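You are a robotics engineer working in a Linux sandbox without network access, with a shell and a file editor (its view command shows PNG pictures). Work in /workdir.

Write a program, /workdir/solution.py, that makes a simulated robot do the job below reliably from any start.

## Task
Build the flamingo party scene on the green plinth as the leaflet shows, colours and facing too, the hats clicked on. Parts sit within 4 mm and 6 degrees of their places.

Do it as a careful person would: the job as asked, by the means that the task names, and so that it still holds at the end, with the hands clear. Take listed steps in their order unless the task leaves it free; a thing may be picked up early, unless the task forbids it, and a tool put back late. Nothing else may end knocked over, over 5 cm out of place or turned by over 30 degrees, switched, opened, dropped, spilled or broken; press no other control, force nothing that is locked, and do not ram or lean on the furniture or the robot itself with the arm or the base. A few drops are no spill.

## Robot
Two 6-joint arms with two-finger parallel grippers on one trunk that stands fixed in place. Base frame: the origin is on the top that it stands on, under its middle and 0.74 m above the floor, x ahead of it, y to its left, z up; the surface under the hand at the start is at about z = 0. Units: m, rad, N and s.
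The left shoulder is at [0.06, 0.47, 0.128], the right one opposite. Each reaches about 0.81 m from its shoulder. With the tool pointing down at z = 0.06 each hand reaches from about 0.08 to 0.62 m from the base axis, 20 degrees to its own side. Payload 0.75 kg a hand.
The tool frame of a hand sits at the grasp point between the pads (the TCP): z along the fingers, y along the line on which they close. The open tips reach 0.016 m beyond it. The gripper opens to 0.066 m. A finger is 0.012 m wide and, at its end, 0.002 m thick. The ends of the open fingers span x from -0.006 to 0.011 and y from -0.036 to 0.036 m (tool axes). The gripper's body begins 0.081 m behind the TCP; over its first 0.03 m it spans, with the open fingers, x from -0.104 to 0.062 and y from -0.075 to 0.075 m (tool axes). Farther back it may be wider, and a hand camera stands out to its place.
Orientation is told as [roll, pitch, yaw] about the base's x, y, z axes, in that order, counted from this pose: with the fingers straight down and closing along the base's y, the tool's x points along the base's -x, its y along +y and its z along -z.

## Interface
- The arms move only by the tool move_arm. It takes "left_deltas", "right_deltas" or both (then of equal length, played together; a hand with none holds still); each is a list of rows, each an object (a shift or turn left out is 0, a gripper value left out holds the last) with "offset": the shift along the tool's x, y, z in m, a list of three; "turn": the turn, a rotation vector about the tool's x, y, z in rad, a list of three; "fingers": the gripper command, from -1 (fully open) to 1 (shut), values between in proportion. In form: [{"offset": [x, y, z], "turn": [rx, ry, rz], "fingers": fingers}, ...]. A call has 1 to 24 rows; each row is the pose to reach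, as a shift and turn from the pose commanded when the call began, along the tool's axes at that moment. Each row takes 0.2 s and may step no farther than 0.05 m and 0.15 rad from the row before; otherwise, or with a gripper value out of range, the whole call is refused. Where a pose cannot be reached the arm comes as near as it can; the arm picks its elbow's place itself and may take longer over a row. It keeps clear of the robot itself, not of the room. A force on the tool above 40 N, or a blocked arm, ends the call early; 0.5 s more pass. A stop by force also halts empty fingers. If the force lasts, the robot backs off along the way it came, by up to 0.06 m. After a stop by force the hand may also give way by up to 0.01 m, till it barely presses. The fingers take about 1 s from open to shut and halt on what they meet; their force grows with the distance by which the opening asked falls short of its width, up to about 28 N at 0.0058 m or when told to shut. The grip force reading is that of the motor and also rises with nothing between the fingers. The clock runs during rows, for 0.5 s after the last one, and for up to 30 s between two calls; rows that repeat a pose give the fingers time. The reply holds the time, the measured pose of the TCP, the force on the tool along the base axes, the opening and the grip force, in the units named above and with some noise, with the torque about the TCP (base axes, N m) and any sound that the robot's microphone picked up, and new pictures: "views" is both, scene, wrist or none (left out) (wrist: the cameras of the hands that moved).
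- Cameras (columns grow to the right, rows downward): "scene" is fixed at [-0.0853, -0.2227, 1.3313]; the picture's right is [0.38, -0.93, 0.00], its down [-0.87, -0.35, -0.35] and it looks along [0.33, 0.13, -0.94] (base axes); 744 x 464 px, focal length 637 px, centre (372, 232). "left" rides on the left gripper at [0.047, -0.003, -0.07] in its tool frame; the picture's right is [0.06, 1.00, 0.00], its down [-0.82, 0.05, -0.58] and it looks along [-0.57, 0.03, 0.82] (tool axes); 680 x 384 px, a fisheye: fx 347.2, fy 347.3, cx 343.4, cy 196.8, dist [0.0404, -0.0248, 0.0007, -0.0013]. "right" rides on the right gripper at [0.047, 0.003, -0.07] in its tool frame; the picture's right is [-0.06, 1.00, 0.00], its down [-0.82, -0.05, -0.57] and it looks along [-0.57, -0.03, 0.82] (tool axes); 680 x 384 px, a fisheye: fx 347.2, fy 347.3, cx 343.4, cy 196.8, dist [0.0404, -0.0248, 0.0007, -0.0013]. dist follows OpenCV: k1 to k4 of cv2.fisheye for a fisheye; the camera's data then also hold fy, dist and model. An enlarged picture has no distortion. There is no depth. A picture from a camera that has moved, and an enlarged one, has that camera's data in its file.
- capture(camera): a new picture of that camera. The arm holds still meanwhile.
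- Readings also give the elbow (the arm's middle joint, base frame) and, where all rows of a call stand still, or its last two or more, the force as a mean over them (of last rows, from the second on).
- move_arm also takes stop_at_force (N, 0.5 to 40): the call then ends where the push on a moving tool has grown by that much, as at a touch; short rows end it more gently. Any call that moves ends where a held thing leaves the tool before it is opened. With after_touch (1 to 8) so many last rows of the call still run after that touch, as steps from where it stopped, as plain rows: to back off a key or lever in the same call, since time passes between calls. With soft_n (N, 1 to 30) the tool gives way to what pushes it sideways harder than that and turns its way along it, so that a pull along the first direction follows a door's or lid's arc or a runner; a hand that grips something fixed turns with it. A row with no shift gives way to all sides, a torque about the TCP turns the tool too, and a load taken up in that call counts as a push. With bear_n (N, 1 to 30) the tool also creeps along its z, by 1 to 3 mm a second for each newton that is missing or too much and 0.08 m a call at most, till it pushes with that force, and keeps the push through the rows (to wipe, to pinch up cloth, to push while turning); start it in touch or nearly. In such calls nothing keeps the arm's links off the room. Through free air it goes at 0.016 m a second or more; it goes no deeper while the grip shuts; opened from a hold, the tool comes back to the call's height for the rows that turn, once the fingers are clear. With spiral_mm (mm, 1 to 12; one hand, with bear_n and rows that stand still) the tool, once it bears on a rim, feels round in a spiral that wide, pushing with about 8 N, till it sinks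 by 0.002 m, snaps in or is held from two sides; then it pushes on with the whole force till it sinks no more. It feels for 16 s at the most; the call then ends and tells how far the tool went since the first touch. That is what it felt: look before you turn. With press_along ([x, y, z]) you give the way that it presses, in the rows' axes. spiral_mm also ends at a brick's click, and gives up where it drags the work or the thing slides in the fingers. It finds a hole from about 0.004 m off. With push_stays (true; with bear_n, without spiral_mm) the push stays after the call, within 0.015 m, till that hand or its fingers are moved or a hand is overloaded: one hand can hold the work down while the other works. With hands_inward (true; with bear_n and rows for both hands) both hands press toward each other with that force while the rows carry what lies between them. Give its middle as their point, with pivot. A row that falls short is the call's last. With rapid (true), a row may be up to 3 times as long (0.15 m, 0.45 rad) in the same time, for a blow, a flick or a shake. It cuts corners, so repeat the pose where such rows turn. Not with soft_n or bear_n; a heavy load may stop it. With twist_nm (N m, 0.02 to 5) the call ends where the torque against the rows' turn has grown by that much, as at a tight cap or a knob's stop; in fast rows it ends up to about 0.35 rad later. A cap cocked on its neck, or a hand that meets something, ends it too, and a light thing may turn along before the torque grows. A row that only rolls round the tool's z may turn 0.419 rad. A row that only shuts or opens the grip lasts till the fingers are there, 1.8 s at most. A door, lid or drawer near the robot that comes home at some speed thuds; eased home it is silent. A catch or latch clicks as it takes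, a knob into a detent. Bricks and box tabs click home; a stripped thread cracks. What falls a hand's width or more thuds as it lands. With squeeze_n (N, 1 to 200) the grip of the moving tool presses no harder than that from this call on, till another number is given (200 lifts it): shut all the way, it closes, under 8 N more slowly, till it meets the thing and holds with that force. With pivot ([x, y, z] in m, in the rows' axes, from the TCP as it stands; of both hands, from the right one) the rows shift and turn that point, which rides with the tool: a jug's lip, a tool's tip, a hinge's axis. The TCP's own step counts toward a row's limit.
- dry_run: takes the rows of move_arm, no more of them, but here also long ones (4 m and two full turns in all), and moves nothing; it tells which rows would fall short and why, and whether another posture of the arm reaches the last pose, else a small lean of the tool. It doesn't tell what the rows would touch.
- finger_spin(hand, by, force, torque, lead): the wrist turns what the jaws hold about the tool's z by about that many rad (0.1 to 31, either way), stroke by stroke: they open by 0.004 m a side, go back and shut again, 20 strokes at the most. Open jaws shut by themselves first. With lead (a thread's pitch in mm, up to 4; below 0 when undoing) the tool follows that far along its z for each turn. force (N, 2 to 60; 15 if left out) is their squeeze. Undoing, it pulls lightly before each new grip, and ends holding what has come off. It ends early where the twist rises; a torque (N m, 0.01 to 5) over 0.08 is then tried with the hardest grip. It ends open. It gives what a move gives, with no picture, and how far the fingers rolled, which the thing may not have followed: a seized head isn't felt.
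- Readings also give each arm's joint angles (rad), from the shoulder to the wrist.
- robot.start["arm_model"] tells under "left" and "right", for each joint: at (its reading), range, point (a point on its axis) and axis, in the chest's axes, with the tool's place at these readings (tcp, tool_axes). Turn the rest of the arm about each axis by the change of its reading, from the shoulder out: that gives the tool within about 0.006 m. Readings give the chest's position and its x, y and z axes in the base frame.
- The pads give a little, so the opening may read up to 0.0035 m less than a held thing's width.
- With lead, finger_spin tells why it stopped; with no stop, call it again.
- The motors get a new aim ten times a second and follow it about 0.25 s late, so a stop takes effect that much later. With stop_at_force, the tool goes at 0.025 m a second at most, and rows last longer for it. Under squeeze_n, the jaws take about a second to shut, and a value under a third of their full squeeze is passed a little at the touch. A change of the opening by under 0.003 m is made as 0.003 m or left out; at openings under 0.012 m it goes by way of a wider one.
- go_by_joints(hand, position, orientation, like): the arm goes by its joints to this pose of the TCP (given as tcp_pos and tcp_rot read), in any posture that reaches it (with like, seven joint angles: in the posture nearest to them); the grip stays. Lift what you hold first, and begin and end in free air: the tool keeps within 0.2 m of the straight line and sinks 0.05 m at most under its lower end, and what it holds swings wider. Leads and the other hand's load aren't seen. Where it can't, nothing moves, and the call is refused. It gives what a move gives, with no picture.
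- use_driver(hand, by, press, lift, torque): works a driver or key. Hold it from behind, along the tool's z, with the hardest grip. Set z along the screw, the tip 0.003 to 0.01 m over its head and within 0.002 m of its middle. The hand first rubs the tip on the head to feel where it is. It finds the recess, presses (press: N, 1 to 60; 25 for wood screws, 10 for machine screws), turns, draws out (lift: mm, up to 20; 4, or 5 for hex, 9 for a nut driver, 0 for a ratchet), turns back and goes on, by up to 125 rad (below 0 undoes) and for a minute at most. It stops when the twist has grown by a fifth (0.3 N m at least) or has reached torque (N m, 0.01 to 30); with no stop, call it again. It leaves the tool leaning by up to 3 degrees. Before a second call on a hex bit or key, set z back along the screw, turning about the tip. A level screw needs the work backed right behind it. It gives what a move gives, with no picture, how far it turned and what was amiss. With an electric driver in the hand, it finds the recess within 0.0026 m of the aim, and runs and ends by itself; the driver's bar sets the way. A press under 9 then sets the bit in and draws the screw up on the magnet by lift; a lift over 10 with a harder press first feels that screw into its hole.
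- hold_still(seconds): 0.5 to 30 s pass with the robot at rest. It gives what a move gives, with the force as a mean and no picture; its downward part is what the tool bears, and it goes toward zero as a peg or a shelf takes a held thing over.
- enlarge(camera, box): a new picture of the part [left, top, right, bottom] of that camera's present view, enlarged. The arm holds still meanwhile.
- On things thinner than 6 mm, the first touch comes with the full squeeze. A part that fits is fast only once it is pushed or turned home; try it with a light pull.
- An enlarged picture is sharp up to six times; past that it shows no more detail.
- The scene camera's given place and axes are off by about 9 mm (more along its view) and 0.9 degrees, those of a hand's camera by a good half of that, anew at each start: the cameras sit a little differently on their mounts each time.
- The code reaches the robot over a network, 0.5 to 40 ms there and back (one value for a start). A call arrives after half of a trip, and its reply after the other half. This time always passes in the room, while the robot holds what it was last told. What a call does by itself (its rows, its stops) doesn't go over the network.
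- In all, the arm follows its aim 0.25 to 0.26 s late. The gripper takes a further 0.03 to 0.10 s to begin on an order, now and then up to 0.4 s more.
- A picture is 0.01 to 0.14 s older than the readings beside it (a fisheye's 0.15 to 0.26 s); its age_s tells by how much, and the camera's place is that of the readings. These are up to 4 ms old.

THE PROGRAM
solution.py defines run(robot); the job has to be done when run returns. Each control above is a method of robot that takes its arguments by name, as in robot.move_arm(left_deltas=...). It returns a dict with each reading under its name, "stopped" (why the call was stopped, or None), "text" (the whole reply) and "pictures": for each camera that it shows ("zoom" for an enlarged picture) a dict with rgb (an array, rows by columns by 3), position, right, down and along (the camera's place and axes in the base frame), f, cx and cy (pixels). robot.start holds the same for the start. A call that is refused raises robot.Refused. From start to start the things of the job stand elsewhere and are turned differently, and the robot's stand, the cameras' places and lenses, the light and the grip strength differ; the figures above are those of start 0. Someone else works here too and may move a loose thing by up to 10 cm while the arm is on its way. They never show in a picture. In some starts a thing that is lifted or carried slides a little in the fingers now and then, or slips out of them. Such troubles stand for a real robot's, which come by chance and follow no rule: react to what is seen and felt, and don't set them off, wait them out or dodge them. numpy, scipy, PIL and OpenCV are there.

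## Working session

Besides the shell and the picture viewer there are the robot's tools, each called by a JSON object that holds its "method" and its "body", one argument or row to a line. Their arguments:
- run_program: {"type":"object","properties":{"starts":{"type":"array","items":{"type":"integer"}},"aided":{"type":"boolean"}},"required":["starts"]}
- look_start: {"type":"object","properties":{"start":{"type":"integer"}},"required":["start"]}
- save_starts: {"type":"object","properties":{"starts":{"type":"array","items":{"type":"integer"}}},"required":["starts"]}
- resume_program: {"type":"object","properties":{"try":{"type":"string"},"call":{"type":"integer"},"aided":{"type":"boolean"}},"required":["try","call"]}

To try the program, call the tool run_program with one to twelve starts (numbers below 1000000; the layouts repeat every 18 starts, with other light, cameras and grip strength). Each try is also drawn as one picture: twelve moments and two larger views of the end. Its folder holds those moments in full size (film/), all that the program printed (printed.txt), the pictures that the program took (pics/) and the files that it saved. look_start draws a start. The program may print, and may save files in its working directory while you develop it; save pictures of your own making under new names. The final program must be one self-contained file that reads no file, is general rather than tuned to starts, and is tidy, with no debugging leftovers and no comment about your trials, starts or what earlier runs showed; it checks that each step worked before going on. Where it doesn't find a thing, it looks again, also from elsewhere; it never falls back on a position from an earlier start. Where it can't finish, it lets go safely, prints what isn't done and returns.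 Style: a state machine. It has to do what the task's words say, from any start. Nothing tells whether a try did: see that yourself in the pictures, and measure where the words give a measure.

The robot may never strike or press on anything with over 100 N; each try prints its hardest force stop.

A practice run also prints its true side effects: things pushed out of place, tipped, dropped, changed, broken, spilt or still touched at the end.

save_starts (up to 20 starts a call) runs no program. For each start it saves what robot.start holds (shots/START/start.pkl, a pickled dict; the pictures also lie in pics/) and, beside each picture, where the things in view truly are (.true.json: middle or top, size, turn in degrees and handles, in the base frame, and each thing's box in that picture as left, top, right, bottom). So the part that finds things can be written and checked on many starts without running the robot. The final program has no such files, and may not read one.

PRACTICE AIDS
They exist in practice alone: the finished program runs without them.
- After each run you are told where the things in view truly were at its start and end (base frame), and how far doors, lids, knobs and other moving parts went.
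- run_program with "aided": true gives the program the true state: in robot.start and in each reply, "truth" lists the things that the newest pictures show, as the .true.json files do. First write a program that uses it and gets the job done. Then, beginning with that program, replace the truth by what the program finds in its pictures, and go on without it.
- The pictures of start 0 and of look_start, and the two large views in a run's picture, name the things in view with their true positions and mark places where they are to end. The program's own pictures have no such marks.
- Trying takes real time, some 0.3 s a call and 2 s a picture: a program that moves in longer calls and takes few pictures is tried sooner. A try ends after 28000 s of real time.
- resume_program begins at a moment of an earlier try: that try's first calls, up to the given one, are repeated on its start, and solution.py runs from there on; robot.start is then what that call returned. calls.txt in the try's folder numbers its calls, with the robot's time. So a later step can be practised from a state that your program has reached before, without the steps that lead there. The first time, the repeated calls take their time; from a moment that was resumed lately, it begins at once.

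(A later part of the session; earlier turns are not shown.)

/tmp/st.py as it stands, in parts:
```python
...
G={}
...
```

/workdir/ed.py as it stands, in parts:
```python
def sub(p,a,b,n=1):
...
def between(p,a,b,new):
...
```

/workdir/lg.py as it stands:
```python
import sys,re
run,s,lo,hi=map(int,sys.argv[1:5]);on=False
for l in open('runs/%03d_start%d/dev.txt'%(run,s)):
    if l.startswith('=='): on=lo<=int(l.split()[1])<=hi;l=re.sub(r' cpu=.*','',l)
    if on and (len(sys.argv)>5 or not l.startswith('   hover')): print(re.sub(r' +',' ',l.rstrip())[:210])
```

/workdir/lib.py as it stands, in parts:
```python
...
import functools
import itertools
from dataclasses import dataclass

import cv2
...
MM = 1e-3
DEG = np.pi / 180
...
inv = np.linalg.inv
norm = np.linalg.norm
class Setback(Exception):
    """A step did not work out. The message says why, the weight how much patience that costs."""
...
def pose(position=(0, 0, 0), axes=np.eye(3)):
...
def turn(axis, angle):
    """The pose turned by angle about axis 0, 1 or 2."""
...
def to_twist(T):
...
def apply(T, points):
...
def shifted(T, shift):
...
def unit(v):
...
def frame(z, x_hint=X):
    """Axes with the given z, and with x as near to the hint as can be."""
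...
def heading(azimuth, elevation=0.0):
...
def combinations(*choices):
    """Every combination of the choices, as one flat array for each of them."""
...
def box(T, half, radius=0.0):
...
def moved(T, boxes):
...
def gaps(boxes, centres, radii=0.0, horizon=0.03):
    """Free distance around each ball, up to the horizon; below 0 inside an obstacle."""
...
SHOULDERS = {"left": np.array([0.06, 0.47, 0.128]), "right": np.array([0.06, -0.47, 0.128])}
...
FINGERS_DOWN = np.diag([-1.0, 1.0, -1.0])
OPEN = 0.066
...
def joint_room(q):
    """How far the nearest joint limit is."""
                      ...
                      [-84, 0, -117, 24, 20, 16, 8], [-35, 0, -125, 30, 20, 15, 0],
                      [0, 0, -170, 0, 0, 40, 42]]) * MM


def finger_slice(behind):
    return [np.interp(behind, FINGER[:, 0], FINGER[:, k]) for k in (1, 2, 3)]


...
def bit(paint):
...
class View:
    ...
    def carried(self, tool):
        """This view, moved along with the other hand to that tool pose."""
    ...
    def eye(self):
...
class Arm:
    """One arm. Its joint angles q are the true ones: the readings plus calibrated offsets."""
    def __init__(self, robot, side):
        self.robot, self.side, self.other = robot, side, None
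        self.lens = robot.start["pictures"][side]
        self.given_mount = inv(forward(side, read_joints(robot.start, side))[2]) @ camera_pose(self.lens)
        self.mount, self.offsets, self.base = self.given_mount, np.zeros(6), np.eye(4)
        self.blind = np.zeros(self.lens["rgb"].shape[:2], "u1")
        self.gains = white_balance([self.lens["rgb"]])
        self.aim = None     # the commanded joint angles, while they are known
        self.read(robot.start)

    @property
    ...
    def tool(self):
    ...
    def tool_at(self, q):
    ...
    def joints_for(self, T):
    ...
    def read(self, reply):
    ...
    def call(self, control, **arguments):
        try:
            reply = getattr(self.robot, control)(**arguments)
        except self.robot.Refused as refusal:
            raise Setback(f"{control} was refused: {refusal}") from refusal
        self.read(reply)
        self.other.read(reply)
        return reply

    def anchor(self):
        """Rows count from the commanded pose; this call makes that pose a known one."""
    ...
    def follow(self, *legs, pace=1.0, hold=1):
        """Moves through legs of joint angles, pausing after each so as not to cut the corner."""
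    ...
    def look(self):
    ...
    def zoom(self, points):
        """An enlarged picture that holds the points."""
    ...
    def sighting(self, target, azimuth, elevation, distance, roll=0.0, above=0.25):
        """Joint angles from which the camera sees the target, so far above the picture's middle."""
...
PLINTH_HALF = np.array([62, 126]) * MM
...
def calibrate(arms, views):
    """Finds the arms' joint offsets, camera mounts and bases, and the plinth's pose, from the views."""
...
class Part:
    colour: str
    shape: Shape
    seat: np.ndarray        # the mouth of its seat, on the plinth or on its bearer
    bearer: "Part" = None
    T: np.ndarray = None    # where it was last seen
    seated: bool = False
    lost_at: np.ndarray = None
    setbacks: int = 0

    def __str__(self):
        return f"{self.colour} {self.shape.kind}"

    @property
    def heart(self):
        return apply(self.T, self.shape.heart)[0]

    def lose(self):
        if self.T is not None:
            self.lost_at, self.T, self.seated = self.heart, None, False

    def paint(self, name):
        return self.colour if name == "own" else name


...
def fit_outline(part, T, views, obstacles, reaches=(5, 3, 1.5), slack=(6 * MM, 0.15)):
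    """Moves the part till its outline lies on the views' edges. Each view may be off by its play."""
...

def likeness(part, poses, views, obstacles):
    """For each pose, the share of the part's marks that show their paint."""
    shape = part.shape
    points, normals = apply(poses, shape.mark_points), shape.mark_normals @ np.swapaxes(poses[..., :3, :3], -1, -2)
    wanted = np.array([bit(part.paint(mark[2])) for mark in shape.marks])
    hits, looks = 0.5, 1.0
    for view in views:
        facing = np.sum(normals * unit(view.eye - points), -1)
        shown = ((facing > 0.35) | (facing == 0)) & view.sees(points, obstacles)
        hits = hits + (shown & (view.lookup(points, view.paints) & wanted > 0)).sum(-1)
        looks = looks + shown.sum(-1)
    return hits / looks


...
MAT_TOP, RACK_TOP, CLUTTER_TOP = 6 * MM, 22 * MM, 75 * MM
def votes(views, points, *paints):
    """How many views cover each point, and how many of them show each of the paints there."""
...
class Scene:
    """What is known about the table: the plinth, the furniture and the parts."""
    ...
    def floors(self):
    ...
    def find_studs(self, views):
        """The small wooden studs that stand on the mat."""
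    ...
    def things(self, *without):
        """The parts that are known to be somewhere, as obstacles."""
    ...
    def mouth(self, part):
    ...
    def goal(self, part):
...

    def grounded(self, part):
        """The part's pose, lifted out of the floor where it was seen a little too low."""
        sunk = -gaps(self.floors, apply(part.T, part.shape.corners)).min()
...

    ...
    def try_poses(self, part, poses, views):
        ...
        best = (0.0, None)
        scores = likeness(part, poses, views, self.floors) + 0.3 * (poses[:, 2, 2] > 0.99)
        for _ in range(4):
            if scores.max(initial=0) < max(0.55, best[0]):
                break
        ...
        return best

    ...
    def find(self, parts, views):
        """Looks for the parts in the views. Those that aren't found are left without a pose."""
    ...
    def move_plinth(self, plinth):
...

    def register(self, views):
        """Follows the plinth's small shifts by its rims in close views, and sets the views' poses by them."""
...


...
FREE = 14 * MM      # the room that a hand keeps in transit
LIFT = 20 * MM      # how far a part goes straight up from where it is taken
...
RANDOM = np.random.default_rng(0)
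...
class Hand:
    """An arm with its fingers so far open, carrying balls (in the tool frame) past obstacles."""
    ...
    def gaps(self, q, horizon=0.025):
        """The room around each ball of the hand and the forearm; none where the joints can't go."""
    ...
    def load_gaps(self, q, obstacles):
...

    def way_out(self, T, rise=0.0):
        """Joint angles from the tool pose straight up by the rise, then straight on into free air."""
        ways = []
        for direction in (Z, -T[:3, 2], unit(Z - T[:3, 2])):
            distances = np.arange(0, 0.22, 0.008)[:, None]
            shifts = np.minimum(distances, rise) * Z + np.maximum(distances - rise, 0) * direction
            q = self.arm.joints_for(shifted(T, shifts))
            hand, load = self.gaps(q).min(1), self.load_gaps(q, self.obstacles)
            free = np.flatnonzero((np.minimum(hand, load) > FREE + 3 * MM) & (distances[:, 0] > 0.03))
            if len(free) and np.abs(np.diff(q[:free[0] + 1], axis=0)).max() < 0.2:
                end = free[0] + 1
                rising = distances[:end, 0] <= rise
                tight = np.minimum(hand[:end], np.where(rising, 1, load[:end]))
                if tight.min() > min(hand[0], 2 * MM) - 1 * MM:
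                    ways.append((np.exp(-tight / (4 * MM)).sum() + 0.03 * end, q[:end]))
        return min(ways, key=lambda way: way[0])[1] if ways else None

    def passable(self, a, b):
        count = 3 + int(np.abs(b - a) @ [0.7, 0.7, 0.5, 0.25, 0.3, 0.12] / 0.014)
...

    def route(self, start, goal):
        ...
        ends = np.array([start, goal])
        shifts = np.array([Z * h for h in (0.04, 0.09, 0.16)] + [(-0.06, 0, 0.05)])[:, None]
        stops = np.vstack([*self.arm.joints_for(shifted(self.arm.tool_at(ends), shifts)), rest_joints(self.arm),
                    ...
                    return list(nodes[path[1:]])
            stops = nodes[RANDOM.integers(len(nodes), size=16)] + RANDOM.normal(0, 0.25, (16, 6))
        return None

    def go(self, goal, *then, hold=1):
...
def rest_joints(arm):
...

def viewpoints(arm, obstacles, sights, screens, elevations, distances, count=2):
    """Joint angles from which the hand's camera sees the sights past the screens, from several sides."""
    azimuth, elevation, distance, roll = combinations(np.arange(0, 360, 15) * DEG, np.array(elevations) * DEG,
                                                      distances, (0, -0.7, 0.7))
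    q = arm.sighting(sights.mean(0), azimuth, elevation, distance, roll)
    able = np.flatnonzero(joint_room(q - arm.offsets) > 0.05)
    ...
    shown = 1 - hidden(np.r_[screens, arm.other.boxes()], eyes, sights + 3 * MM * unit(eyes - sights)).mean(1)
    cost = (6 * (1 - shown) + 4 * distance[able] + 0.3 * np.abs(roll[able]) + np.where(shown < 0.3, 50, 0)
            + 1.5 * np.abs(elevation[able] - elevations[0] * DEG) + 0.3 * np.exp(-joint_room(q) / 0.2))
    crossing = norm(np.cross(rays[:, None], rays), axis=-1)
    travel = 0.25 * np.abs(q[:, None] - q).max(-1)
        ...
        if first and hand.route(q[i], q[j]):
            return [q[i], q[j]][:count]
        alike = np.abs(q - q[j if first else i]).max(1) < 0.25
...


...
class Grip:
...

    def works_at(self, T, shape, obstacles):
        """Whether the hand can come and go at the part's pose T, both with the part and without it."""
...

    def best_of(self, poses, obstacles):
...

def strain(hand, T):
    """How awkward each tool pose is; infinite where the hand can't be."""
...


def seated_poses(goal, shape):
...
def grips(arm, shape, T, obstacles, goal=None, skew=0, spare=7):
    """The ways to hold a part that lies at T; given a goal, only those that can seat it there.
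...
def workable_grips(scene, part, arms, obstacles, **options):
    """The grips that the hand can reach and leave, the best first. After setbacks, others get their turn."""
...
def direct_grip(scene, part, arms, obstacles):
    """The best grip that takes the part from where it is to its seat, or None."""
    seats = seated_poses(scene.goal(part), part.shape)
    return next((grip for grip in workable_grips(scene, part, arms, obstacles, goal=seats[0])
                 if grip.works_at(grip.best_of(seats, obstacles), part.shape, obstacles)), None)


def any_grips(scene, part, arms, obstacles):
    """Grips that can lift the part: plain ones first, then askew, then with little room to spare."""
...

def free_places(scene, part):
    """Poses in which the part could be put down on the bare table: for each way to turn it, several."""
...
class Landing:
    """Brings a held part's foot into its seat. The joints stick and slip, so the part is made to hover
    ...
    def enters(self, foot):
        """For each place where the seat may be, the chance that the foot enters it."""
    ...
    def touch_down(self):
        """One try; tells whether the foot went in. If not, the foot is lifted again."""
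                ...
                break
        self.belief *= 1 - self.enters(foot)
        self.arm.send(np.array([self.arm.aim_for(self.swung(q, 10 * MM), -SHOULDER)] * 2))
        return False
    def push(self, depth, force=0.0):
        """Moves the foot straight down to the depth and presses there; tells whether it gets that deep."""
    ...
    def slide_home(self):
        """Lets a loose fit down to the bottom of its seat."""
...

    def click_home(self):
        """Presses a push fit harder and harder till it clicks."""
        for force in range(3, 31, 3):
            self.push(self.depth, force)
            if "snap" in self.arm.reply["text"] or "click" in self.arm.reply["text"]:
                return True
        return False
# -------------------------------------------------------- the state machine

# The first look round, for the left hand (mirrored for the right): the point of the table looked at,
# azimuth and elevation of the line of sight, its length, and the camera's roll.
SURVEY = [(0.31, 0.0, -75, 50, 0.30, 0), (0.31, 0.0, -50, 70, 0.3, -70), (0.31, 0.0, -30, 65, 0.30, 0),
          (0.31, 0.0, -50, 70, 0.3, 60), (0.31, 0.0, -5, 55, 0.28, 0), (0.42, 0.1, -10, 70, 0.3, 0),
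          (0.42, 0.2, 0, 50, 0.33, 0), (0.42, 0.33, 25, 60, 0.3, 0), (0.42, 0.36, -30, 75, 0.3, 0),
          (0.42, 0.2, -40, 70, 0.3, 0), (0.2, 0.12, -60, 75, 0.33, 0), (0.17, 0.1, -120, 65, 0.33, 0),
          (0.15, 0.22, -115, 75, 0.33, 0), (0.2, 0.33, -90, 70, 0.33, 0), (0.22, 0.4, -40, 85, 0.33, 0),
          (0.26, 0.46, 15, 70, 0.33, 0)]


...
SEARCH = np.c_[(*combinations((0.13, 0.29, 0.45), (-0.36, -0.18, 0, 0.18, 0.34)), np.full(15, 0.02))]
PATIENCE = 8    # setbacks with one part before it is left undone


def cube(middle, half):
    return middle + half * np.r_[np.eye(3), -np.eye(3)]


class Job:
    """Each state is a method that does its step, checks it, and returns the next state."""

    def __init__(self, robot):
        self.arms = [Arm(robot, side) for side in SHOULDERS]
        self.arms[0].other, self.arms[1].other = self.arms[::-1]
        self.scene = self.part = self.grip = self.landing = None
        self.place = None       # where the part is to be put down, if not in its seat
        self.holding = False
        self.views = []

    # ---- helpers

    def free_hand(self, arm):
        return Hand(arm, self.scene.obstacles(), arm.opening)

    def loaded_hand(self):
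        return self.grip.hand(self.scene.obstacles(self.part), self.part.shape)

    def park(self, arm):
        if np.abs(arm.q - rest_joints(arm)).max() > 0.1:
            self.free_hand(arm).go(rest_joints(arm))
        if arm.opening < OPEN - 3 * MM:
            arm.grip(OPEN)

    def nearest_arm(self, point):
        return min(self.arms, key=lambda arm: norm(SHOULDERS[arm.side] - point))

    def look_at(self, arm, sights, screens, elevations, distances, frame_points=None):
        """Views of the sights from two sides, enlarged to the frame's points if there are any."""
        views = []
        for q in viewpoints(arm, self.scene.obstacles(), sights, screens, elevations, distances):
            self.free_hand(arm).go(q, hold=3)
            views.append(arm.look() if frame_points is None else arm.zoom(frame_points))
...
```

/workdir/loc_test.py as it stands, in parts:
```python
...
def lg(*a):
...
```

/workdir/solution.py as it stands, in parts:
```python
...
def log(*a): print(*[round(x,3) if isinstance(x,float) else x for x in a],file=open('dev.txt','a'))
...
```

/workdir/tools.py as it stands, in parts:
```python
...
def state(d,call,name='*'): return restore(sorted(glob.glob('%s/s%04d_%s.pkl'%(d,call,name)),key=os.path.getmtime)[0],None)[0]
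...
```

View /workdir/viz/a.png

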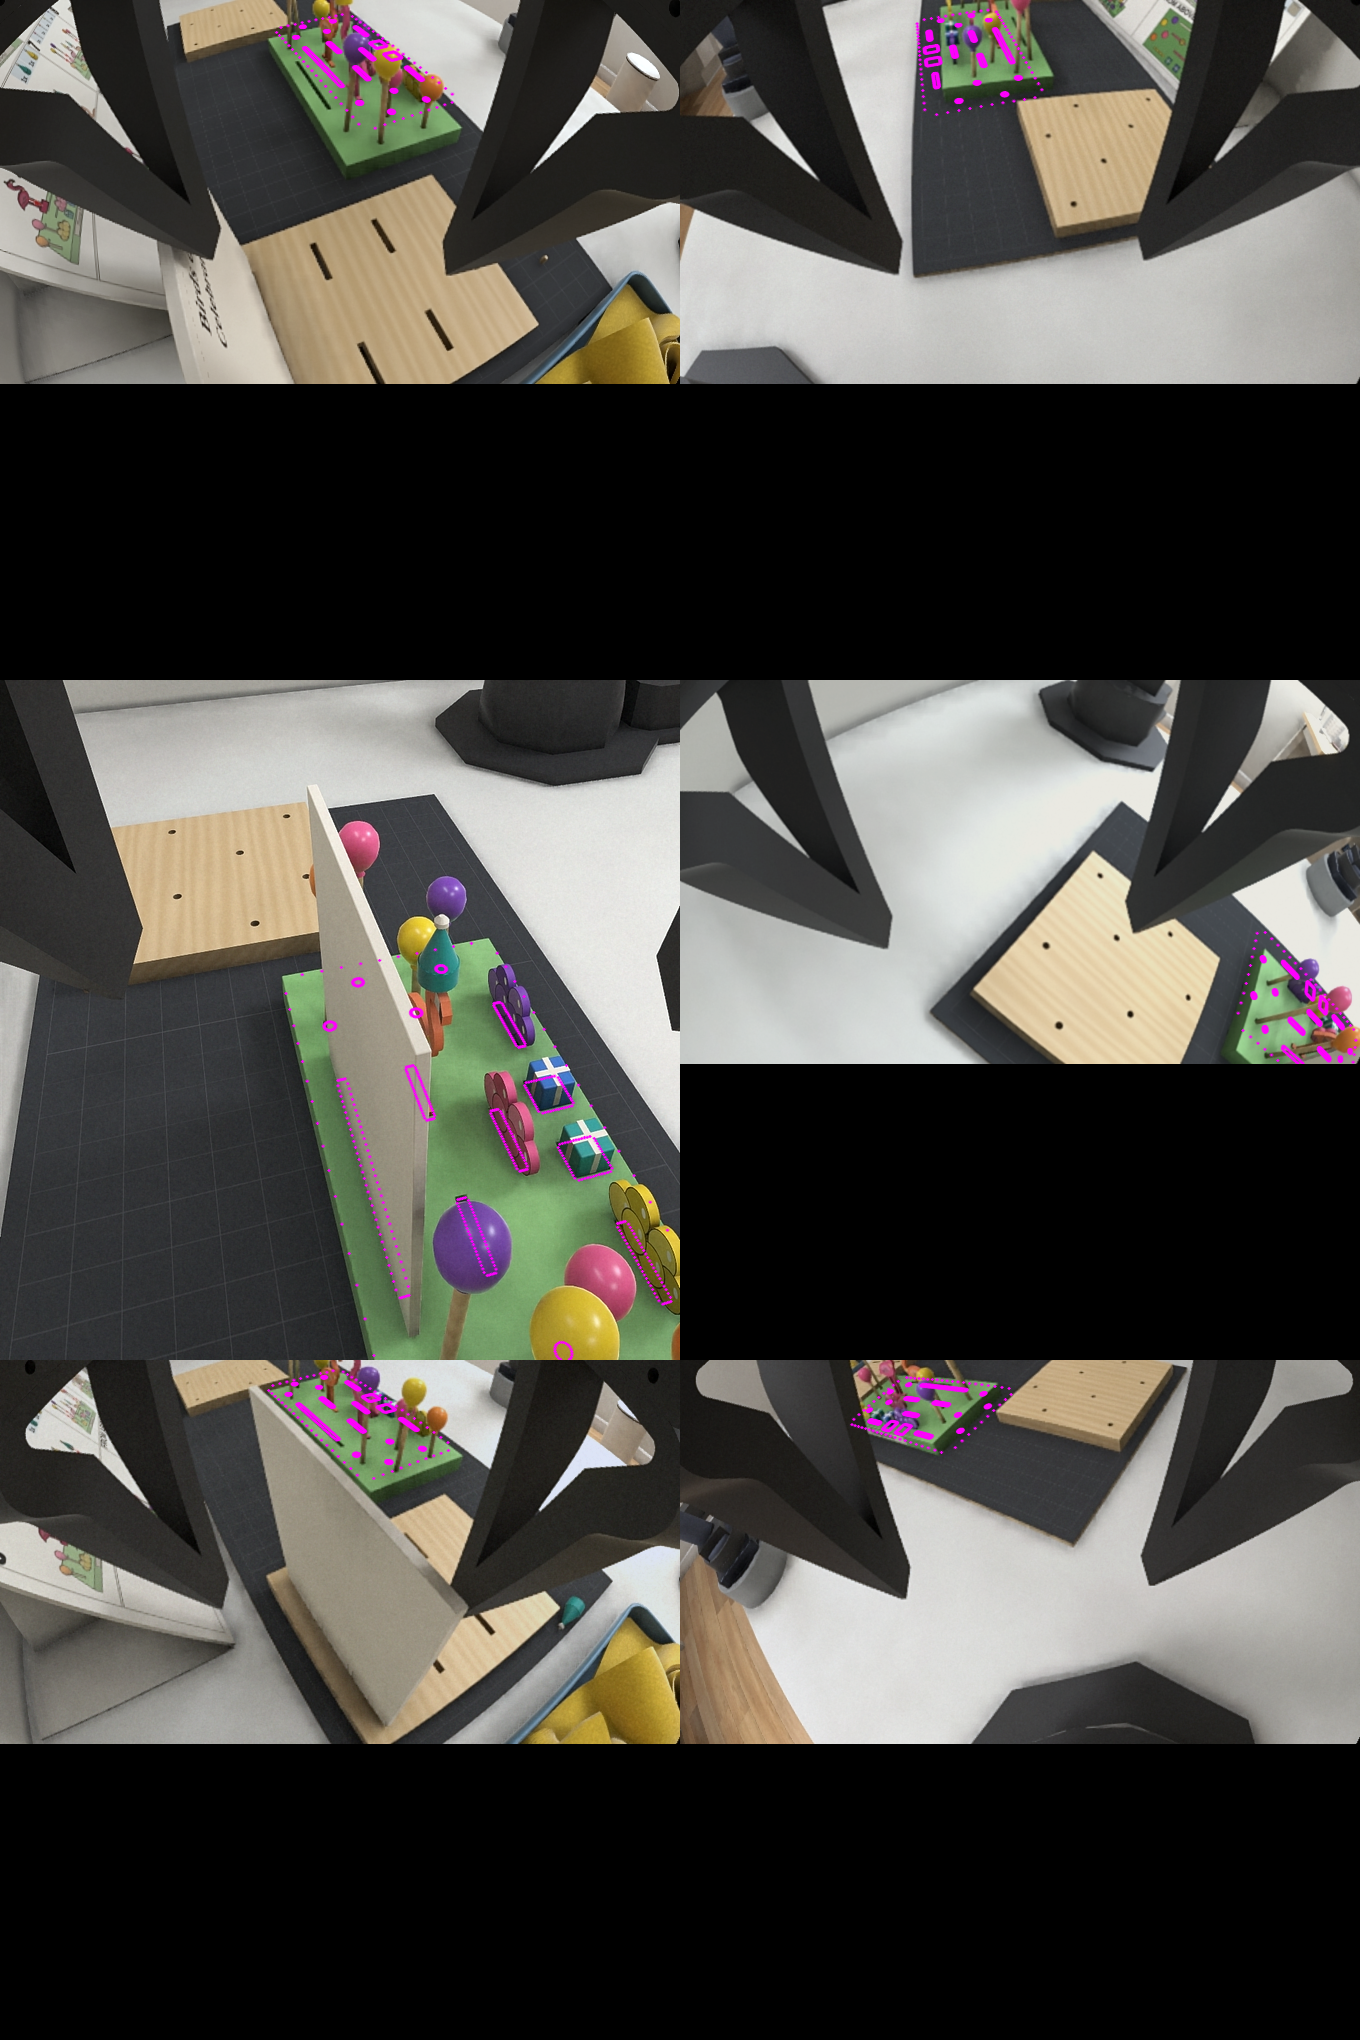

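```bash
cd /workdir
cat > e6.py <<'E'
from ed import *
between('i','    def way_out(self','    def passable(','''    def way_out(self, T, rise=0.0):
        """Joint angles from the tool pose straight up by the rise, then straight on into free air."""
        ways, distances = [], np.arange(0, 0.22, 0.008)
        homeward = unit((SHOULDERS[self.arm.side] - T[:3, 3]) * [1, 1, 0])
        for direction in (Z, -T[:3, 2], unit(Z - T[:3, 2]), unit(Z + homeward)):
            shifts = np.outer(np.minimum(distances, rise), Z) + np.outer(np.maximum(distances - rise, 0), direction)
            q = self.arm.joints_for(shifted(T, shifts))
            room, load = self.gaps(q), self.load_gaps(q, self.obstacles)
            hand, fingers = room.min(1), room[:, :FINGER_BALLS].min(1)
            tight = np.minimum(hand, np.where(distances <= rise, 1, load))
            smooth = np.abs(np.diff(q, axis=0, prepend=q[:1])).max(1) < 0.2
            reached = np.logical_and.accumulate(smooth & (tight > np.clip(hand[0], -0.01, 2 * MM) - 1 * MM))
            free = reached & (np.minimum(fingers, load) > FREE + 3 * MM) & (distances > 0.03)
            cost = np.cumsum(np.exp(-tight.clip(0) / (4 * MM)) + 0.03) + 500 * (FREE + 3 * MM - hand).clip(0)
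            ways += [(cost[end], q[:end + 1]) for end in np.flatnonzero(free)]
        return min(ways, key=lambda way: way[0])[1] if ways else None

''')
sub('b','''def finger_slice(behind):''','''FINGER_BALLS = 66       # so many of the hand's balls, the first ones, are the fingers


def finger_slice(behind):''')
sub('b','''[0, 0, -170, 0, 0, 40, 42]]) * MM


FINGER_BALLS''','''[0, 0, -170, 0, 0, 40, 42]]) * MM
FINGER_BALLS''')
sub('i','''[(-0.06, 0, 0.05)])[:, None]''','''[(-0.06, 0, 0.05), (0, 0.06, 0.03), (0, -0.06, 0.03)])[:, None]''')
sub('i','''        for _ in range(4):
            nodes = np.r_[nodes, stops[self.room(stops) > FREE]]''','''        for _ in range(7):
            nodes = np.r_[nodes, stops[self.room(stops) > FREE]]''')
sub('i','''            stops = nodes[RANDOM.integers(len(nodes), size=16)] + RANDOM.normal(0, 0.25, (16, 6))''','''            stops = np.r_[nodes[RANDOM.integers(len(nodes), size=12)] + RANDOM.normal(0, 0.25, (12, 6)),
                          np.repeat(ends, 5, 0) + RANDOM.normal(0, 0.12, (10, 6))]''')
sub('i','''def viewpoints(arm, obstacles, sights, screens, elevations, distances, count=2):
    """Joint angles from which the hand's camera sees the sights past the screens, from several sides."""
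    azimuth, elevation, distance, roll = combinations(np.arange(0, 360, 15) * DEG, np.array(elevations) * DEG,
                                                      distances, (0, -0.7, 0.7))
''','''def viewpoints(arm, obstacles, sights, screens, elevations, distances, whim):
    """Two sets of joint angles from which the hand's camera sees the sights past the screens, from
    different sides. With some whim, other sides than the best get their turn."""
    side, elevation, distance, roll = combinations(np.arange(24), np.array(elevations) * DEG, distances, (0, -0.7, 0.7))
    azimuth = side * 15 * DEG
''')
sub('i','''np.where(shown < 0.3, 50, 0)
''','''np.where(shown < 0.3, 50, 0)
            + RANDOM.normal(0, whim, 24)[side[able]]
''')
sub('i','return [q[i], q[j]][:count]','return q[i], q[j]')
between('i','    def works_at(','def strain(','''    def works_at(self, T, shape, obstacles, rise=LIFT):
        """Whether the hand can come and go at the part's pose T, both with the part and without it."""
        empty = self.hand(np.r_[obstacles, moved(T, shape.boxes)])
        return (empty.way_out(T @ self.G) is not None
                and self.hand(obstacles, shape).way_out(T @ self.G, rise) is not None)

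    def easiest(self, poses, obstacles):
        """Those of the part's poses that the hand can reach, the easiest first."""
        effort = strain(self.hand(obstacles), poses @ self.G)
        return poses[effort.argsort()[:np.isfinite(effort).sum()]]


''')
sub('i','''    seats = seated_poses(scene.goal(part), part.shape)
    return next((grip for grip in workable_grips(scene, part, arms, obstacles, goal=seats[0])
                 if grip.works_at(grip.best_of(seats, obstacles), part.shape, obstacles)), None)
''','''    seats = seated_poses(scene.goal(part), part.shape)
    return next((grip for grip in workable_grips(scene, part, arms, obstacles, goal=seats[0])
                 for seat in grip.easiest(seats, obstacles)[:2]
                 if grip.works_at(seat, part.shape, obstacles, part.shape.depth + LIFT)), None)
''')
between('i','def free_places(',None,'''def laid_down(shape, G):
    """The part's turn when it rests on the table, under the hand that holds it."""
    if shape.turns == 0:
        down = heading(np.arctan2(G[1, 2], G[0, 2]), (13 if shape.kind == "hat" else -7) * DEG)
    else:
        down = np.sign(G[:3, 2]) * (np.arange(3) == np.abs(G[:3, 2]).argmax())
    return pose(axes=FINGERS_DOWN @ frame(down, G[:3, 0]).T)


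def easiest_places(scene, part, grip):
    """For each way to turn the held part, the roomy place on the bare table that the hand reaches best."""
    T = laid_down(part.shape, grip.G) @ pose(-part.shape.heart)
    x, y = combinations(np.arange(0.12, 0.31, 0.04), np.arange(-0.32, 0.33, 0.04))
    low = apply(T, part.shape.corners)[:, 2].min()
    others = np.r_[scene.surroundings, scene.things(part)]
    for yaw in np.arange(0, 360, 30) * DEG:
        places = shifted(turn(2, yaw) @ T, np.c_[x, y, 0 * x - low])
        balls = apply(places, part.shape.balls[:, :3])
        places = places[gaps(np.r_[scene.floors[1:], others], balls, part.shape.balls[:, 3]).min(1) > 0.025]
        room = gaps(others, places[:, :3, 3], horizon=0.1)
        effort = strain(grip.hand(scene.obstacles(part)), places @ grip.G) - 30 * room
        if np.isfinite(effort).any():
            yield effort.min(), places[effort.argmin()]


def better_place(scene, part, grip, arms):
    """Where to put the part down with this grip so that it is easy to take to its seat; or None."""
    obstacles, trials = scene.obstacles(part), []
    for effort, place in easiest_places(scene, part, grip):
        later = [g.cost for arm in arms for g in grips(arm, part.shape, place, obstacles, scene.goal(part))]
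        trials.append((min(later, default=50) + 0.3 * effort, place))
    places = (place for _, place in sorted(trials, key=lambda trial: trial[0]))
    return next((place for place in places if grip.works_at(place, part.shape, obstacles)), None)


''')
sub('j','''        self.belief *= 1 - self.enters(foot)
''','''        if self.depth > -1.5 * MM:
            self.belief *= 1 - self.enters(foot)
''')
between('j','    def click_home(',None,'''    def click_home(self):
        """Presses a push fit harder and harder till it snaps. Where the fingers slide, they take it anew."""
        for _ in range(3):
            start = self.arm.q
            for force in range(3, 25, 3):
                if self.arm.heard_snap or self.depth > self.shape.depth + 2.5 * MM:
                    break
                self.push(self.depth, force)
            if self.arm.heard_snap:
                return True
            self.arm.follow(self.arm.q)
            self.arm.grip(self.grip.opening)
            self.arm.follow(start, hold=2)
            self.arm.grip(0)
        return False


''')
sub('d','''        self.aim = None     # the commanded joint angles, while they are known
''','''        self.aim = None     # the commanded joint angles, while they are known
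        self.heard_snap = False
''')
sub('d','''        self.other.read(reply)
        return reply
''','''        self.other.read(reply)
        self.heard_snap |= bool(re.search("heard:.*(snap|click)", reply["text"]))
        return reply
''')
sub('a','import itertools\n','import itertools\nimport re\n')
sub('f','''    setbacks: int = 0
''','''    setbacks: float = 0
    trouble: str = "its turn did not come"
''')
sub('h','''    def register(self, views):''','''    def find_plinth(self, views):
        """After a long push: puts the plinth where it takes in most of the green that the views agree on."""
        cell, best = 2 * MM, (0, self.plinth)
        x, y = np.meshgrid(np.arange(-0.18, 0.18, cell), np.arange(-0.25, 0.25, cell), indexing="ij")
        for T in self.plinth @ turn(2, np.arange(-30, 31, 2) * DEG):
            seen, green = votes(views, apply(T, np.dstack([x, y, 0 * x])), bit("green"))
            filled = ndimage.uniform_filter((green > 1) * (green / np.maximum(seen, 1)), np.round(2 * PLINTH_HALF / cell))
            i = filled.argmax()
            best = max(best, (filled.max(), T @ pose((x.flat[i], y.flat[i], 0))), key=lambda b: b[0])
        if best[0] > 0.3:
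            self.move_plinth(best[1])
        return best[0] > 0.3 and self.register(views) > 0

    def register(self, views):''')
between('k','PATIENCE = 8',None,'''PATIENCE = 8    # setbacks with one part before it is left undone
HOVER = 12 * MM


def cube(middle, half):
    return middle + half * np.r_[np.eye(3), -np.eye(3)]


class Job:
    """Each state is a method that does its step, checks it, and returns the next state."""

    def __init__(self, robot):
        self.arms = [Arm(robot, side) for side in SHOULDERS]
        self.arms[0].other, self.arms[1].other = self.arms[::-1]
        self.scene = self.part = self.grip = self.landing = None
        self.place = None       # where the part is to be put down, if not in its seat
        self.way = None         # the joint angles on the last stretch to the part
        self.holding = False
        self.views = []
        self.setbacks = 0

    # ---- helpers

    def loaded_hand(self):
        return self.grip.hand(self.scene.obstacles(self.part), self.part.shape)

    def park(self, *arms):
        for arm in sorted(arms, key=lambda arm: -arm.tool[2, 3]):
            if np.abs(arm.q - rest_joints(arm)).max() > 0.1:
                Hand(arm, self.scene.obstacles(), arm.opening).go(rest_joints(arm))
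            if arm.opening < OPEN - 3 * MM:
                arm.grip(OPEN)

    def nearest_arm(self, point):
        return min(self.arms, key=lambda arm: norm(SHOULDERS[arm.side] - point))

    def look_at(self, arm, sights, elevations, distances, frame_points=None, unknown=np.zeros((0, 16))):
        """Views of the sights from two sides, enlarged to the frame's points if there are any."""
        hand, views = Hand(arm, np.r_[self.scene.obstacles(), unknown]), []
        whim = 0.3 * min(self.part.setbacks, 2) if self.part else 0
        for q in viewpoints(arm, hand.obstacles, sights, self.scene.obstacles(self.part), elevations, distances, whim):
            hand.go(q, hold=3)
            views.append(arm.look() if frame_points is None else arm.zoom(frame_points))
        return views

    def look_from_above(self, arm, target, clearance):
        """Views of a stretch of table, with the hand kept over whatever may stand there."""
        layer = box(pose(), (2, 2, clearance))
        return self.look_at(arm, cube(target * [1, 1, 0] + 0.04 * Z, 0.02), (65, 50, 80),
                            max(0.22, clearance + 0.1) + np.array([0, 0.06, 0.12]),
                            unknown=moved(pose(2.2 * X), layer))

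    def check_hold(self):
        """Follows the held part with the hand, and makes sure that it is still there."""
        self.part.T = self.grip.arm.tool @ inv(self.grip.G)
        if not 0.3 * self.grip.width < self.grip.arm.opening < self.grip.opening - 2 * MM:
            self.holding = False
            raise Setback(f"the {self.part} is not in the hand")

    def withdraw(self, hand, rise=0.0):
        arm = hand.arm
        way = hand.way_out(arm.tool, rise)
        if way is None:
            way = arm.joints_for(shifted(arm.tool, np.outer(np.arange(0, 0.041, 0.008), Z)))
            way = way[joint_room(way - arm.offsets) > -0.05]
        if len(way):
            arm.follow(way, pace=0.5)

    def let_go(self):
        arm = self.grip.arm
        arm.follow(arm.q)
        arm.grip(self.grip.opening)
        self.holding = False
        self.withdraw(self.grip.hand(self.scene.obstacles()))

    def hover_over(self, poses, height):
        """Carries the part to that height over the first of the poses that there is room for."""
        hand, arm = self.loaded_hand(), self.grip.arm
        targets = shifted(poses @ self.grip.G, height * Z)
        close = norm(to_twist(inv(targets) @ arm.tool) / np.repeat([0.025, 0.3], 3), axis=1) if len(poses) else [1]
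        if min(close) < 1:
            arm.follow(*arm.joints_for(shifted(targets[np.argmin(close)], [8 * MM * Z, 0 * Z])), hold=2)
            return True
        self.park(arm.other)
        for way in (hand.way_out(target, LIFT - HOVER) for target in targets[:5]):
            route = way is not None and hand.route(arm.q, way[-1])
            if route:
                arm.follow(*route, way[::-1], hold=2)
                return True
        return False

    def seat_points(self):
        """Points round the part and its seat, for a picture of both."""
        return np.r_[apply(self.part.T, self.part.shape.corners), cube(self.scene.mouth(self.part)[:3, 3], 0.03)]

    def seen_in_seat(self):
        """Whether the other hand's camera shows the part in its seat."""
        part, scene = self.part, self.scene
        self.views = [self.grip.arm.other.zoom(self.seat_points())]
        scene.register(self.views)
        seats = seated_poses(scene.goal(part), part.shape)
        seat = seats[(seats[:, :3, 0] @ part.T[:3, 0]).argmax()]
        fit = fit_outline(part, seat, self.views, scene.obstacles(part), (5, 3, 1.5, 1), (2 * MM, 0.04))
        log("sits", str(part), float(fit.support), 1000 * to_twist(inv(seat) @ fit.T))
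        if fit.support > 0.35 and scene.in_seat(part, fit.T):
            part.T = fit.T
            return True
        return False

    # ---- states

    def survey(self):
        """Looks round with both hands, calibrates them on the plinth and finds the things."""
        views = []
        for arm in self.arms:
            arm.follow(rest_joints(arm))
        for arm in self.arms[::-1]:
            mirror = np.sign(SHOULDERS[arm.side][1])
            for x, y, azimuth, elevation, distance, roll in SURVEY:
                target = np.array([x, y * mirror if y else -0.04, 0.02])
                arm.follow(arm.sighting(target, mirror * azimuth * DEG, elevation * DEG, distance, mirror * roll * DEG),
                           hold=2)
                views.append(arm.look())
            arm.follow(rest_joints(arm))
        self.scene = Scene(calibrate(self.arms, views), views)
        self.scene.find(self.scene.parts, views)
        self.scene.find_studs(views)
        return self.choose

    def choose(self):
        """Takes up the next part in the leaflet's order; parts with no known place are looked for first."""
        waiting = [part for part in self.scene.parts if not part.seated and part.setbacks < PATIENCE
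                   and (part.bearer is None or part.bearer.setbacks < PATIENCE)]
        missing = [part for part in waiting if part.T is None]
        self.part, self.grip, self.place = (missing + waiting + [None])[0], None, None
        return self.search if missing else self.locate if waiting else self.inspect

    def search(self):
        """Looks for a lost part, first where it was last seen, then farther and farther from there."""
        part, scene = self.part, self.scene
        missing = [other for other in scene.parts if other.T is None]
        clearance = RACK_TOP + max(other.shape.height for other in missing)
        first = scene.plinth[:3, 3] if part.lost_at is None else part.lost_at
        views = []
        for target in [first, *sorted(SEARCH, key=lambda target: norm(target - first))]:
            arm = self.nearest_arm(target)
            self.park(*self.arms if not views else [arm.other])
            try:
                views += self.look_from_above(arm, target, clearance)
            except Setback:
                continue
            scene.find([other for other in missing if other.T is None], views[-6:])
            if part.T is not None:
                return self.choose
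        raise Setback(f"the {part} was not found", PATIENCE / 3)

    def locate(self):
        """Takes a close look at the part."""
        part, scene = self.part, self.scene
        self.park(*self.arms)
        grip, known = direct_grip(scene, part, self.arms, scene.obstacles(part)), part.T
        extent = norm(part.shape.corners - part.shape.heart, axis=1).max() + 0.012
        self.views = self.look_at(grip.arm if grip else self.nearest_arm(part.heart),
                                  apply(part.T, part.shape.mark_points * [0, 1, 1]), (50, 35, 65, 80),
                                  max(0.17, 2.3 * extent) + np.array([0, 0.05, 0.11]), cube(part.heart, extent))
        scene.find([part], self.views)
        if part.T is None:
            part.T = known
            self.park(*self.arms)
            part.lose()
            raise Setback(f"the {part} is not where it was")
        part.seated = scene.in_seat(part, part.T)
        return self.choose if part.seated else self.plan

    def plan(self):
        """Picks a grip; where none leads to the seat, one to put the part down better."""
        part, scene = self.part, self.scene
        obstacles = scene.obstacles(part)
        self.grip = direct_grip(scene, part, self.arms, obstacles)
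        for grip in () if self.grip else any_grips(scene, part, self.arms, obstacles):
            self.place = better_place(scene, part, grip, self.arms)
            if self.place is not None:
                self.grip = grip
                break
        if self.grip is None:
            raise Setback(f"there is no way to take hold of the {part}")
        log("grip", self.grip.arm.side, 1000 * apply(self.grip.G, [0.0025, 0, 0.016])[0], self.grip.G[:3, 2], 1000 * self.grip.opening, float(self.grip.cost), self.place is not None)
        return self.approach

    def approach(self):
        """Brings the hand before the part and lets its own camera see that the part is still there."""
        part, scene, grip = self.part, self.scene, self.grip
        self.park(grip.arm.other)
        hand, planned = grip.hand(scene.obstacles()), part.heart
        way = hand.way_out(scene.grounded(part) @ grip.G)
        if way is None:
            raise Setback(f"there is no room to reach the {part}")
        grip.arm.grip(grip.opening)
        hand.go(way[-1], hold=3)
        view = grip.arm.zoom(np.r_[apply(part.T, part.shape.corners), cube(part.heart, 0.02)])
        view.play = 0.3 * MM
        self.views.append(view)
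        alone = fit_outline(part, part.T, [view], scene.obstacles(part), (4, 2.5, 1.5), (2 * MM, 0.02))
        fit = fit_outline(part, alone.T, self.views, scene.obstacles(part), (3, 2, 1))
        log("approach", float(alone.support), float(fit.support), 1000 * (apply(fit.T, part.shape.heart)[0] - part.heart))
        if alone.support < 0.15:
            raise Setback(f"the {part} is no longer where it was")
        part.T = fit.T if part.shape.turns else shifted(part.T, apply(fit.T, part.shape.heart)[0] - planned)
        tools = grip.arm.tool_at(way[::-1])
        self.way = grip.arm.joints_for(shifted(tools, (scene.grounded(part) @ grip.G - tools[-1])[:3, 3]))
        return self.grasp

    def grasp(self):
        part, grip, arm = self.part, self.grip, self.grip.arm
        arm.follow(self.way, pace=0.4, hold=2)
        log("grasp error", 1000 * to_twist(inv(part.T @ grip.G) @ arm.tool))
        arm.grip(0)
        log("width", arm.opening, arm.reply[arm.side + "_grasp_force"])
        grip.G = inv(part.T) @ arm.tool
        self.holding, self.landing = True, Landing(grip, part.shape)
        self.check_hold()
        self.withdraw(self.loaded_hand(), LIFT)
        self.check_hold()
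        return self.carry if self.place is None else self.put_down

    def put_down(self):
        arm = self.grip.arm
        if not self.hover_over(self.place[None], HOVER):
            self.place = better_place(self.scene, self.part, self.grip, self.arms)
            raise Setback(f"there is no room to put the {self.part} down")
        self.check_hold()
        arm.follow(arm.joints_for(shifted(self.place @ self.grip.G, 1 * MM * Z)), pace=0.1, hold=2)
        self.check_hold()
        self.let_go()
        return self.choose

    def carry(self):
        part, scene = self.part, self.scene
        seats = self.grip.easiest(seated_poses(scene.goal(part), part.shape), scene.obstacles(part))
        if not self.hover_over(seats, part.shape.depth + HOVER):
            if part.shape.turns != 1:
                self.place = better_place(scene, part, self.grip, self.arms)
            raise Setback(f"there is no room to bring the {part} to its seat")
        self.check_hold()
        return self.measure

    def measure(self):
        """The other hand looks where the seat is, and how the part lies in the fingers."""
        part, scene, grip = self.part, self.scene, self.grip
        sights = np.r_[apply(scene.mouth(part), 1 * MM * Z), apply(part.T, np.outer((0, 0.15, 0.3), part.shape.height * Z))]
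        self.views = self.look_at(grip.arm.other, sights, (30, 20, 40, 52), (0.16, 0.2, 0.26, 0.33), self.seat_points())
        self.check_hold()
        if not (scene.register_on(part.bearer, self.views) if part.bearer else scene.register(self.views) == 2):
            if part.setbacks > 0.5:
                return self.find_plinth
            raise Setback(f"the seat of the {part} is not where it was")
        views = [view.carried(grip.arm.tool) for view in self.views]
        fit = fit_in_hand(part, grip.arm.tool, views, scene.obstacles(part))
        change = to_twist(inv(part.T) @ fit.T)
        log("in hand", 1000 * change, float(fit.support), 1000 * np.sqrt(np.diag(fit.doubt)), "plinth", 1000 * scene.plinth[:2, 3], 1000 * scene.plinth[1, 0])
        if fit.support < 0.35:
            raise Setback(f"the {part} could not be made out in the hand")
        part.T, grip.G = fit.T, inv(fit.T) @ grip.arm.tool
        if norm(change[3:5]) > 0.07 or norm(change[:3]) > 7 * MM:
            raise Setback(f"the {part} has moved in the fingers", 0.25)
        return self.insert

    def find_plinth(self):
        """The hand with the part makes way, and the other one looks where the plinth has got to."""
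        arm = self.grip.arm
        self.withdraw(self.loaded_hand(), LIFT)
        self.park(arm.other)
        self.loaded_hand().go(rest_joints(arm))
        self.check_hold()
        found = self.scene.find_plinth(self.look_from_above(arm.other, self.scene.plinth[:3, 3], 0.15))
        raise Setback("the plinth has moved" if found else "the plinth was not found")

    def insert(self):
        part, landing = self.part, self.landing
        mouths = seated_poses(self.scene.mouth(part), part.shape)
        landing.mouth = mouths[(mouths[:, :3, 0] @ part.T[:3, 0]).argmax()]
        if part.shape.turns == 0:
            landing.mouth = pose(mouths[0, :3, 3], frame(mouths[0, :3, 2], part.T[:3, 0]))
        self.grip.arm.heard_snap = False
        if not landing.touch_down():
            raise Setback(f"the {part} did not find its way in", 0.4)
        home = landing.click_home() if part.bearer else landing.slide_home()
        self.check_hold()
        if not home and not self.seen_in_seat():
            self.withdraw(self.loaded_hand(), LIFT)
            raise Setback(f"the {part} stuck on its way in")
        return self.release

    def release(self):
        self.let_go()
        self.part.seated = self.seen_in_seat()
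        if not self.part.seated:
            raise Setback(f"the {self.part} was not seen in its seat")
        return self.choose

    def recover(self):
        """After a setback: goes on with a part that is still held, else lets go and starts afresh."""
        part = self.part
        if self.holding:
            self.check_hold()
            if gaps(self.scene.floors, apply(part.T, part.shape.corners)).min() < 3 * MM:
                self.withdraw(self.loaded_hand(), LIFT)
            if part.setbacks >= PATIENCE and self.place is None:
                self.place = better_place(self.scene, part, self.grip, self.arms)
            if part.setbacks < PATIENCE + 2:
                return self.carry if self.place is None else self.put_down
        if self.grip:
            self.let_go()
        return self.choose

    def inspect(self):
        self.park(*self.arms)
        return None

    def after(self, setback):
        """Counts the setback and gives the state to go on with."""
        self.setbacks += setback.weight
        if self.part:
            self.part.setbacks += setback.weight
            self.part.trouble = str(setback)
        if self.scene is None:
            return self.survey if self.setbacks < 3 else None
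        return self.recover if self.setbacks < 6 * PATIENCE else None
''')
sub('g','''def likeness(''','''def fit_in_hand(part, tool, views, obstacles):
    """Fits a held part. If it isn't where it was taken, it may have slid or swung between the fingers."""
    best = fit_outline(part, part.T, views, obstacles, (7, 5, 3, 1.5, 0.7))
    pads = tool @ pose(8 * MM * Z)
    for swing, slide in itertools.product((0, 0.15, -0.15, 0.3, -0.3, 0.5, -0.5), (0, 7 * MM)):
        if best.support > 0.6:
            break
        T = shifted(pads @ turn(1, swing) @ inv(pads) @ part.T, -slide * Z)
        fit = fit_outline(part, T, views, obstacles, (7, 5, 3, 1.5, 0.7))
        best = fit if fit.support > best.support + 0.02 else best
    return best


def likeness(''')
sub('h','''    def grounded(self, part):''','''    def in_seat(self, part, T):
        """Whether a part at the pose T sits in its seat, the right way round."""
        off = inv(self.goal(part)) @ T
        return bool(norm(off[:2, 3]) < 4 * MM and abs(off[2, 3]) < 3 * MM and off[2, 2] > np.cos(9 * DEG)
                    and (part.shape.turns != 1 or off[0, 0] > 0.9))

    def grounded(self, part):''')
s=open('src/h_scene.py').read().rstrip('\n')+'''

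    def register_on(self, bearer, views):
        """Finds just how a seated part stands in close views, and sets the views' poses by it."""
        fit = fit_outline(bearer, bearer.T, views, self.obstacles(bearer), (6, 4, 3, 1.5, 0.7))
        log("bearer", float(fit.support), 1000 * to_twist(inv(bearer.T) @ fit.T), 1000 * fit.shifts.ravel())
        if fit.support > 0.4:
            bearer.T = fit.T
            for view, shift in zip(views, fit.shifts):
                view.T, view.play = shifted(view.T, -shift), 0.15 * MM
        return fit.support > 0.4


'''
open('src/h_scene.py','w').write(s)
E
python3 e6.py; grep -n "best_of\|indirect_grip\|free_hand\|free_places" src/* *.py exp/full.py | grep -v '^lib.py\|^solution.py\|^e6'; cat plan_test.py
```

```text
plan_test.py:13:                t=time.time();r=indirect_grip(S,p,arms,ob);t=time.time()-t
from tools import *
def desc(g,T):
    z=g.G[:3,2];return '%s w%.0f at%s a%.0f c%.1f'%(g.arm.side[0],g.width*1000,np.round(apply(g.G,[.0025,0,.016])[0,1:]*1000),np.degrees(np.arccos(-z[2])),g.cost)
for i in map(int,sys.argv[1:]):
    A,V,S,tr=scene_of(i);arms=list(A.values())
    for a in arms: a.reading=rest_joints(a)-a.offsets
    out=[];t0=time.time()
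    for p in S.parts:
        if p.T is None: out.append('%s MISSING'%p)
        else:
            ob=S.obstacles(p);g=direct_grip(S,p,arms,ob)
            if g is None:
                t=time.time();r=indirect_grip(S,p,arms,ob);t=time.time()-t
                if r is None: out.append('%s NO GRIP at %s'%(p,p.heart))
                else:
                    p.T=r[1];g=direct_grip(S,p,arms,ob);out.append('%s VIA %s (%.0fs) %s then %s'%(p,desc(r[0],0),t,r[1][:2,3],g and desc(g,0)))
            elif g.cost>8 or os.environ.get('ALL'): out.append('%s %s'%(p,desc(g,0)))
        p.T=S.goal(p);p.seated=True
    print(i,'%.0fs'%(time.time()-t0),' | '.join(out),flush=True)
```

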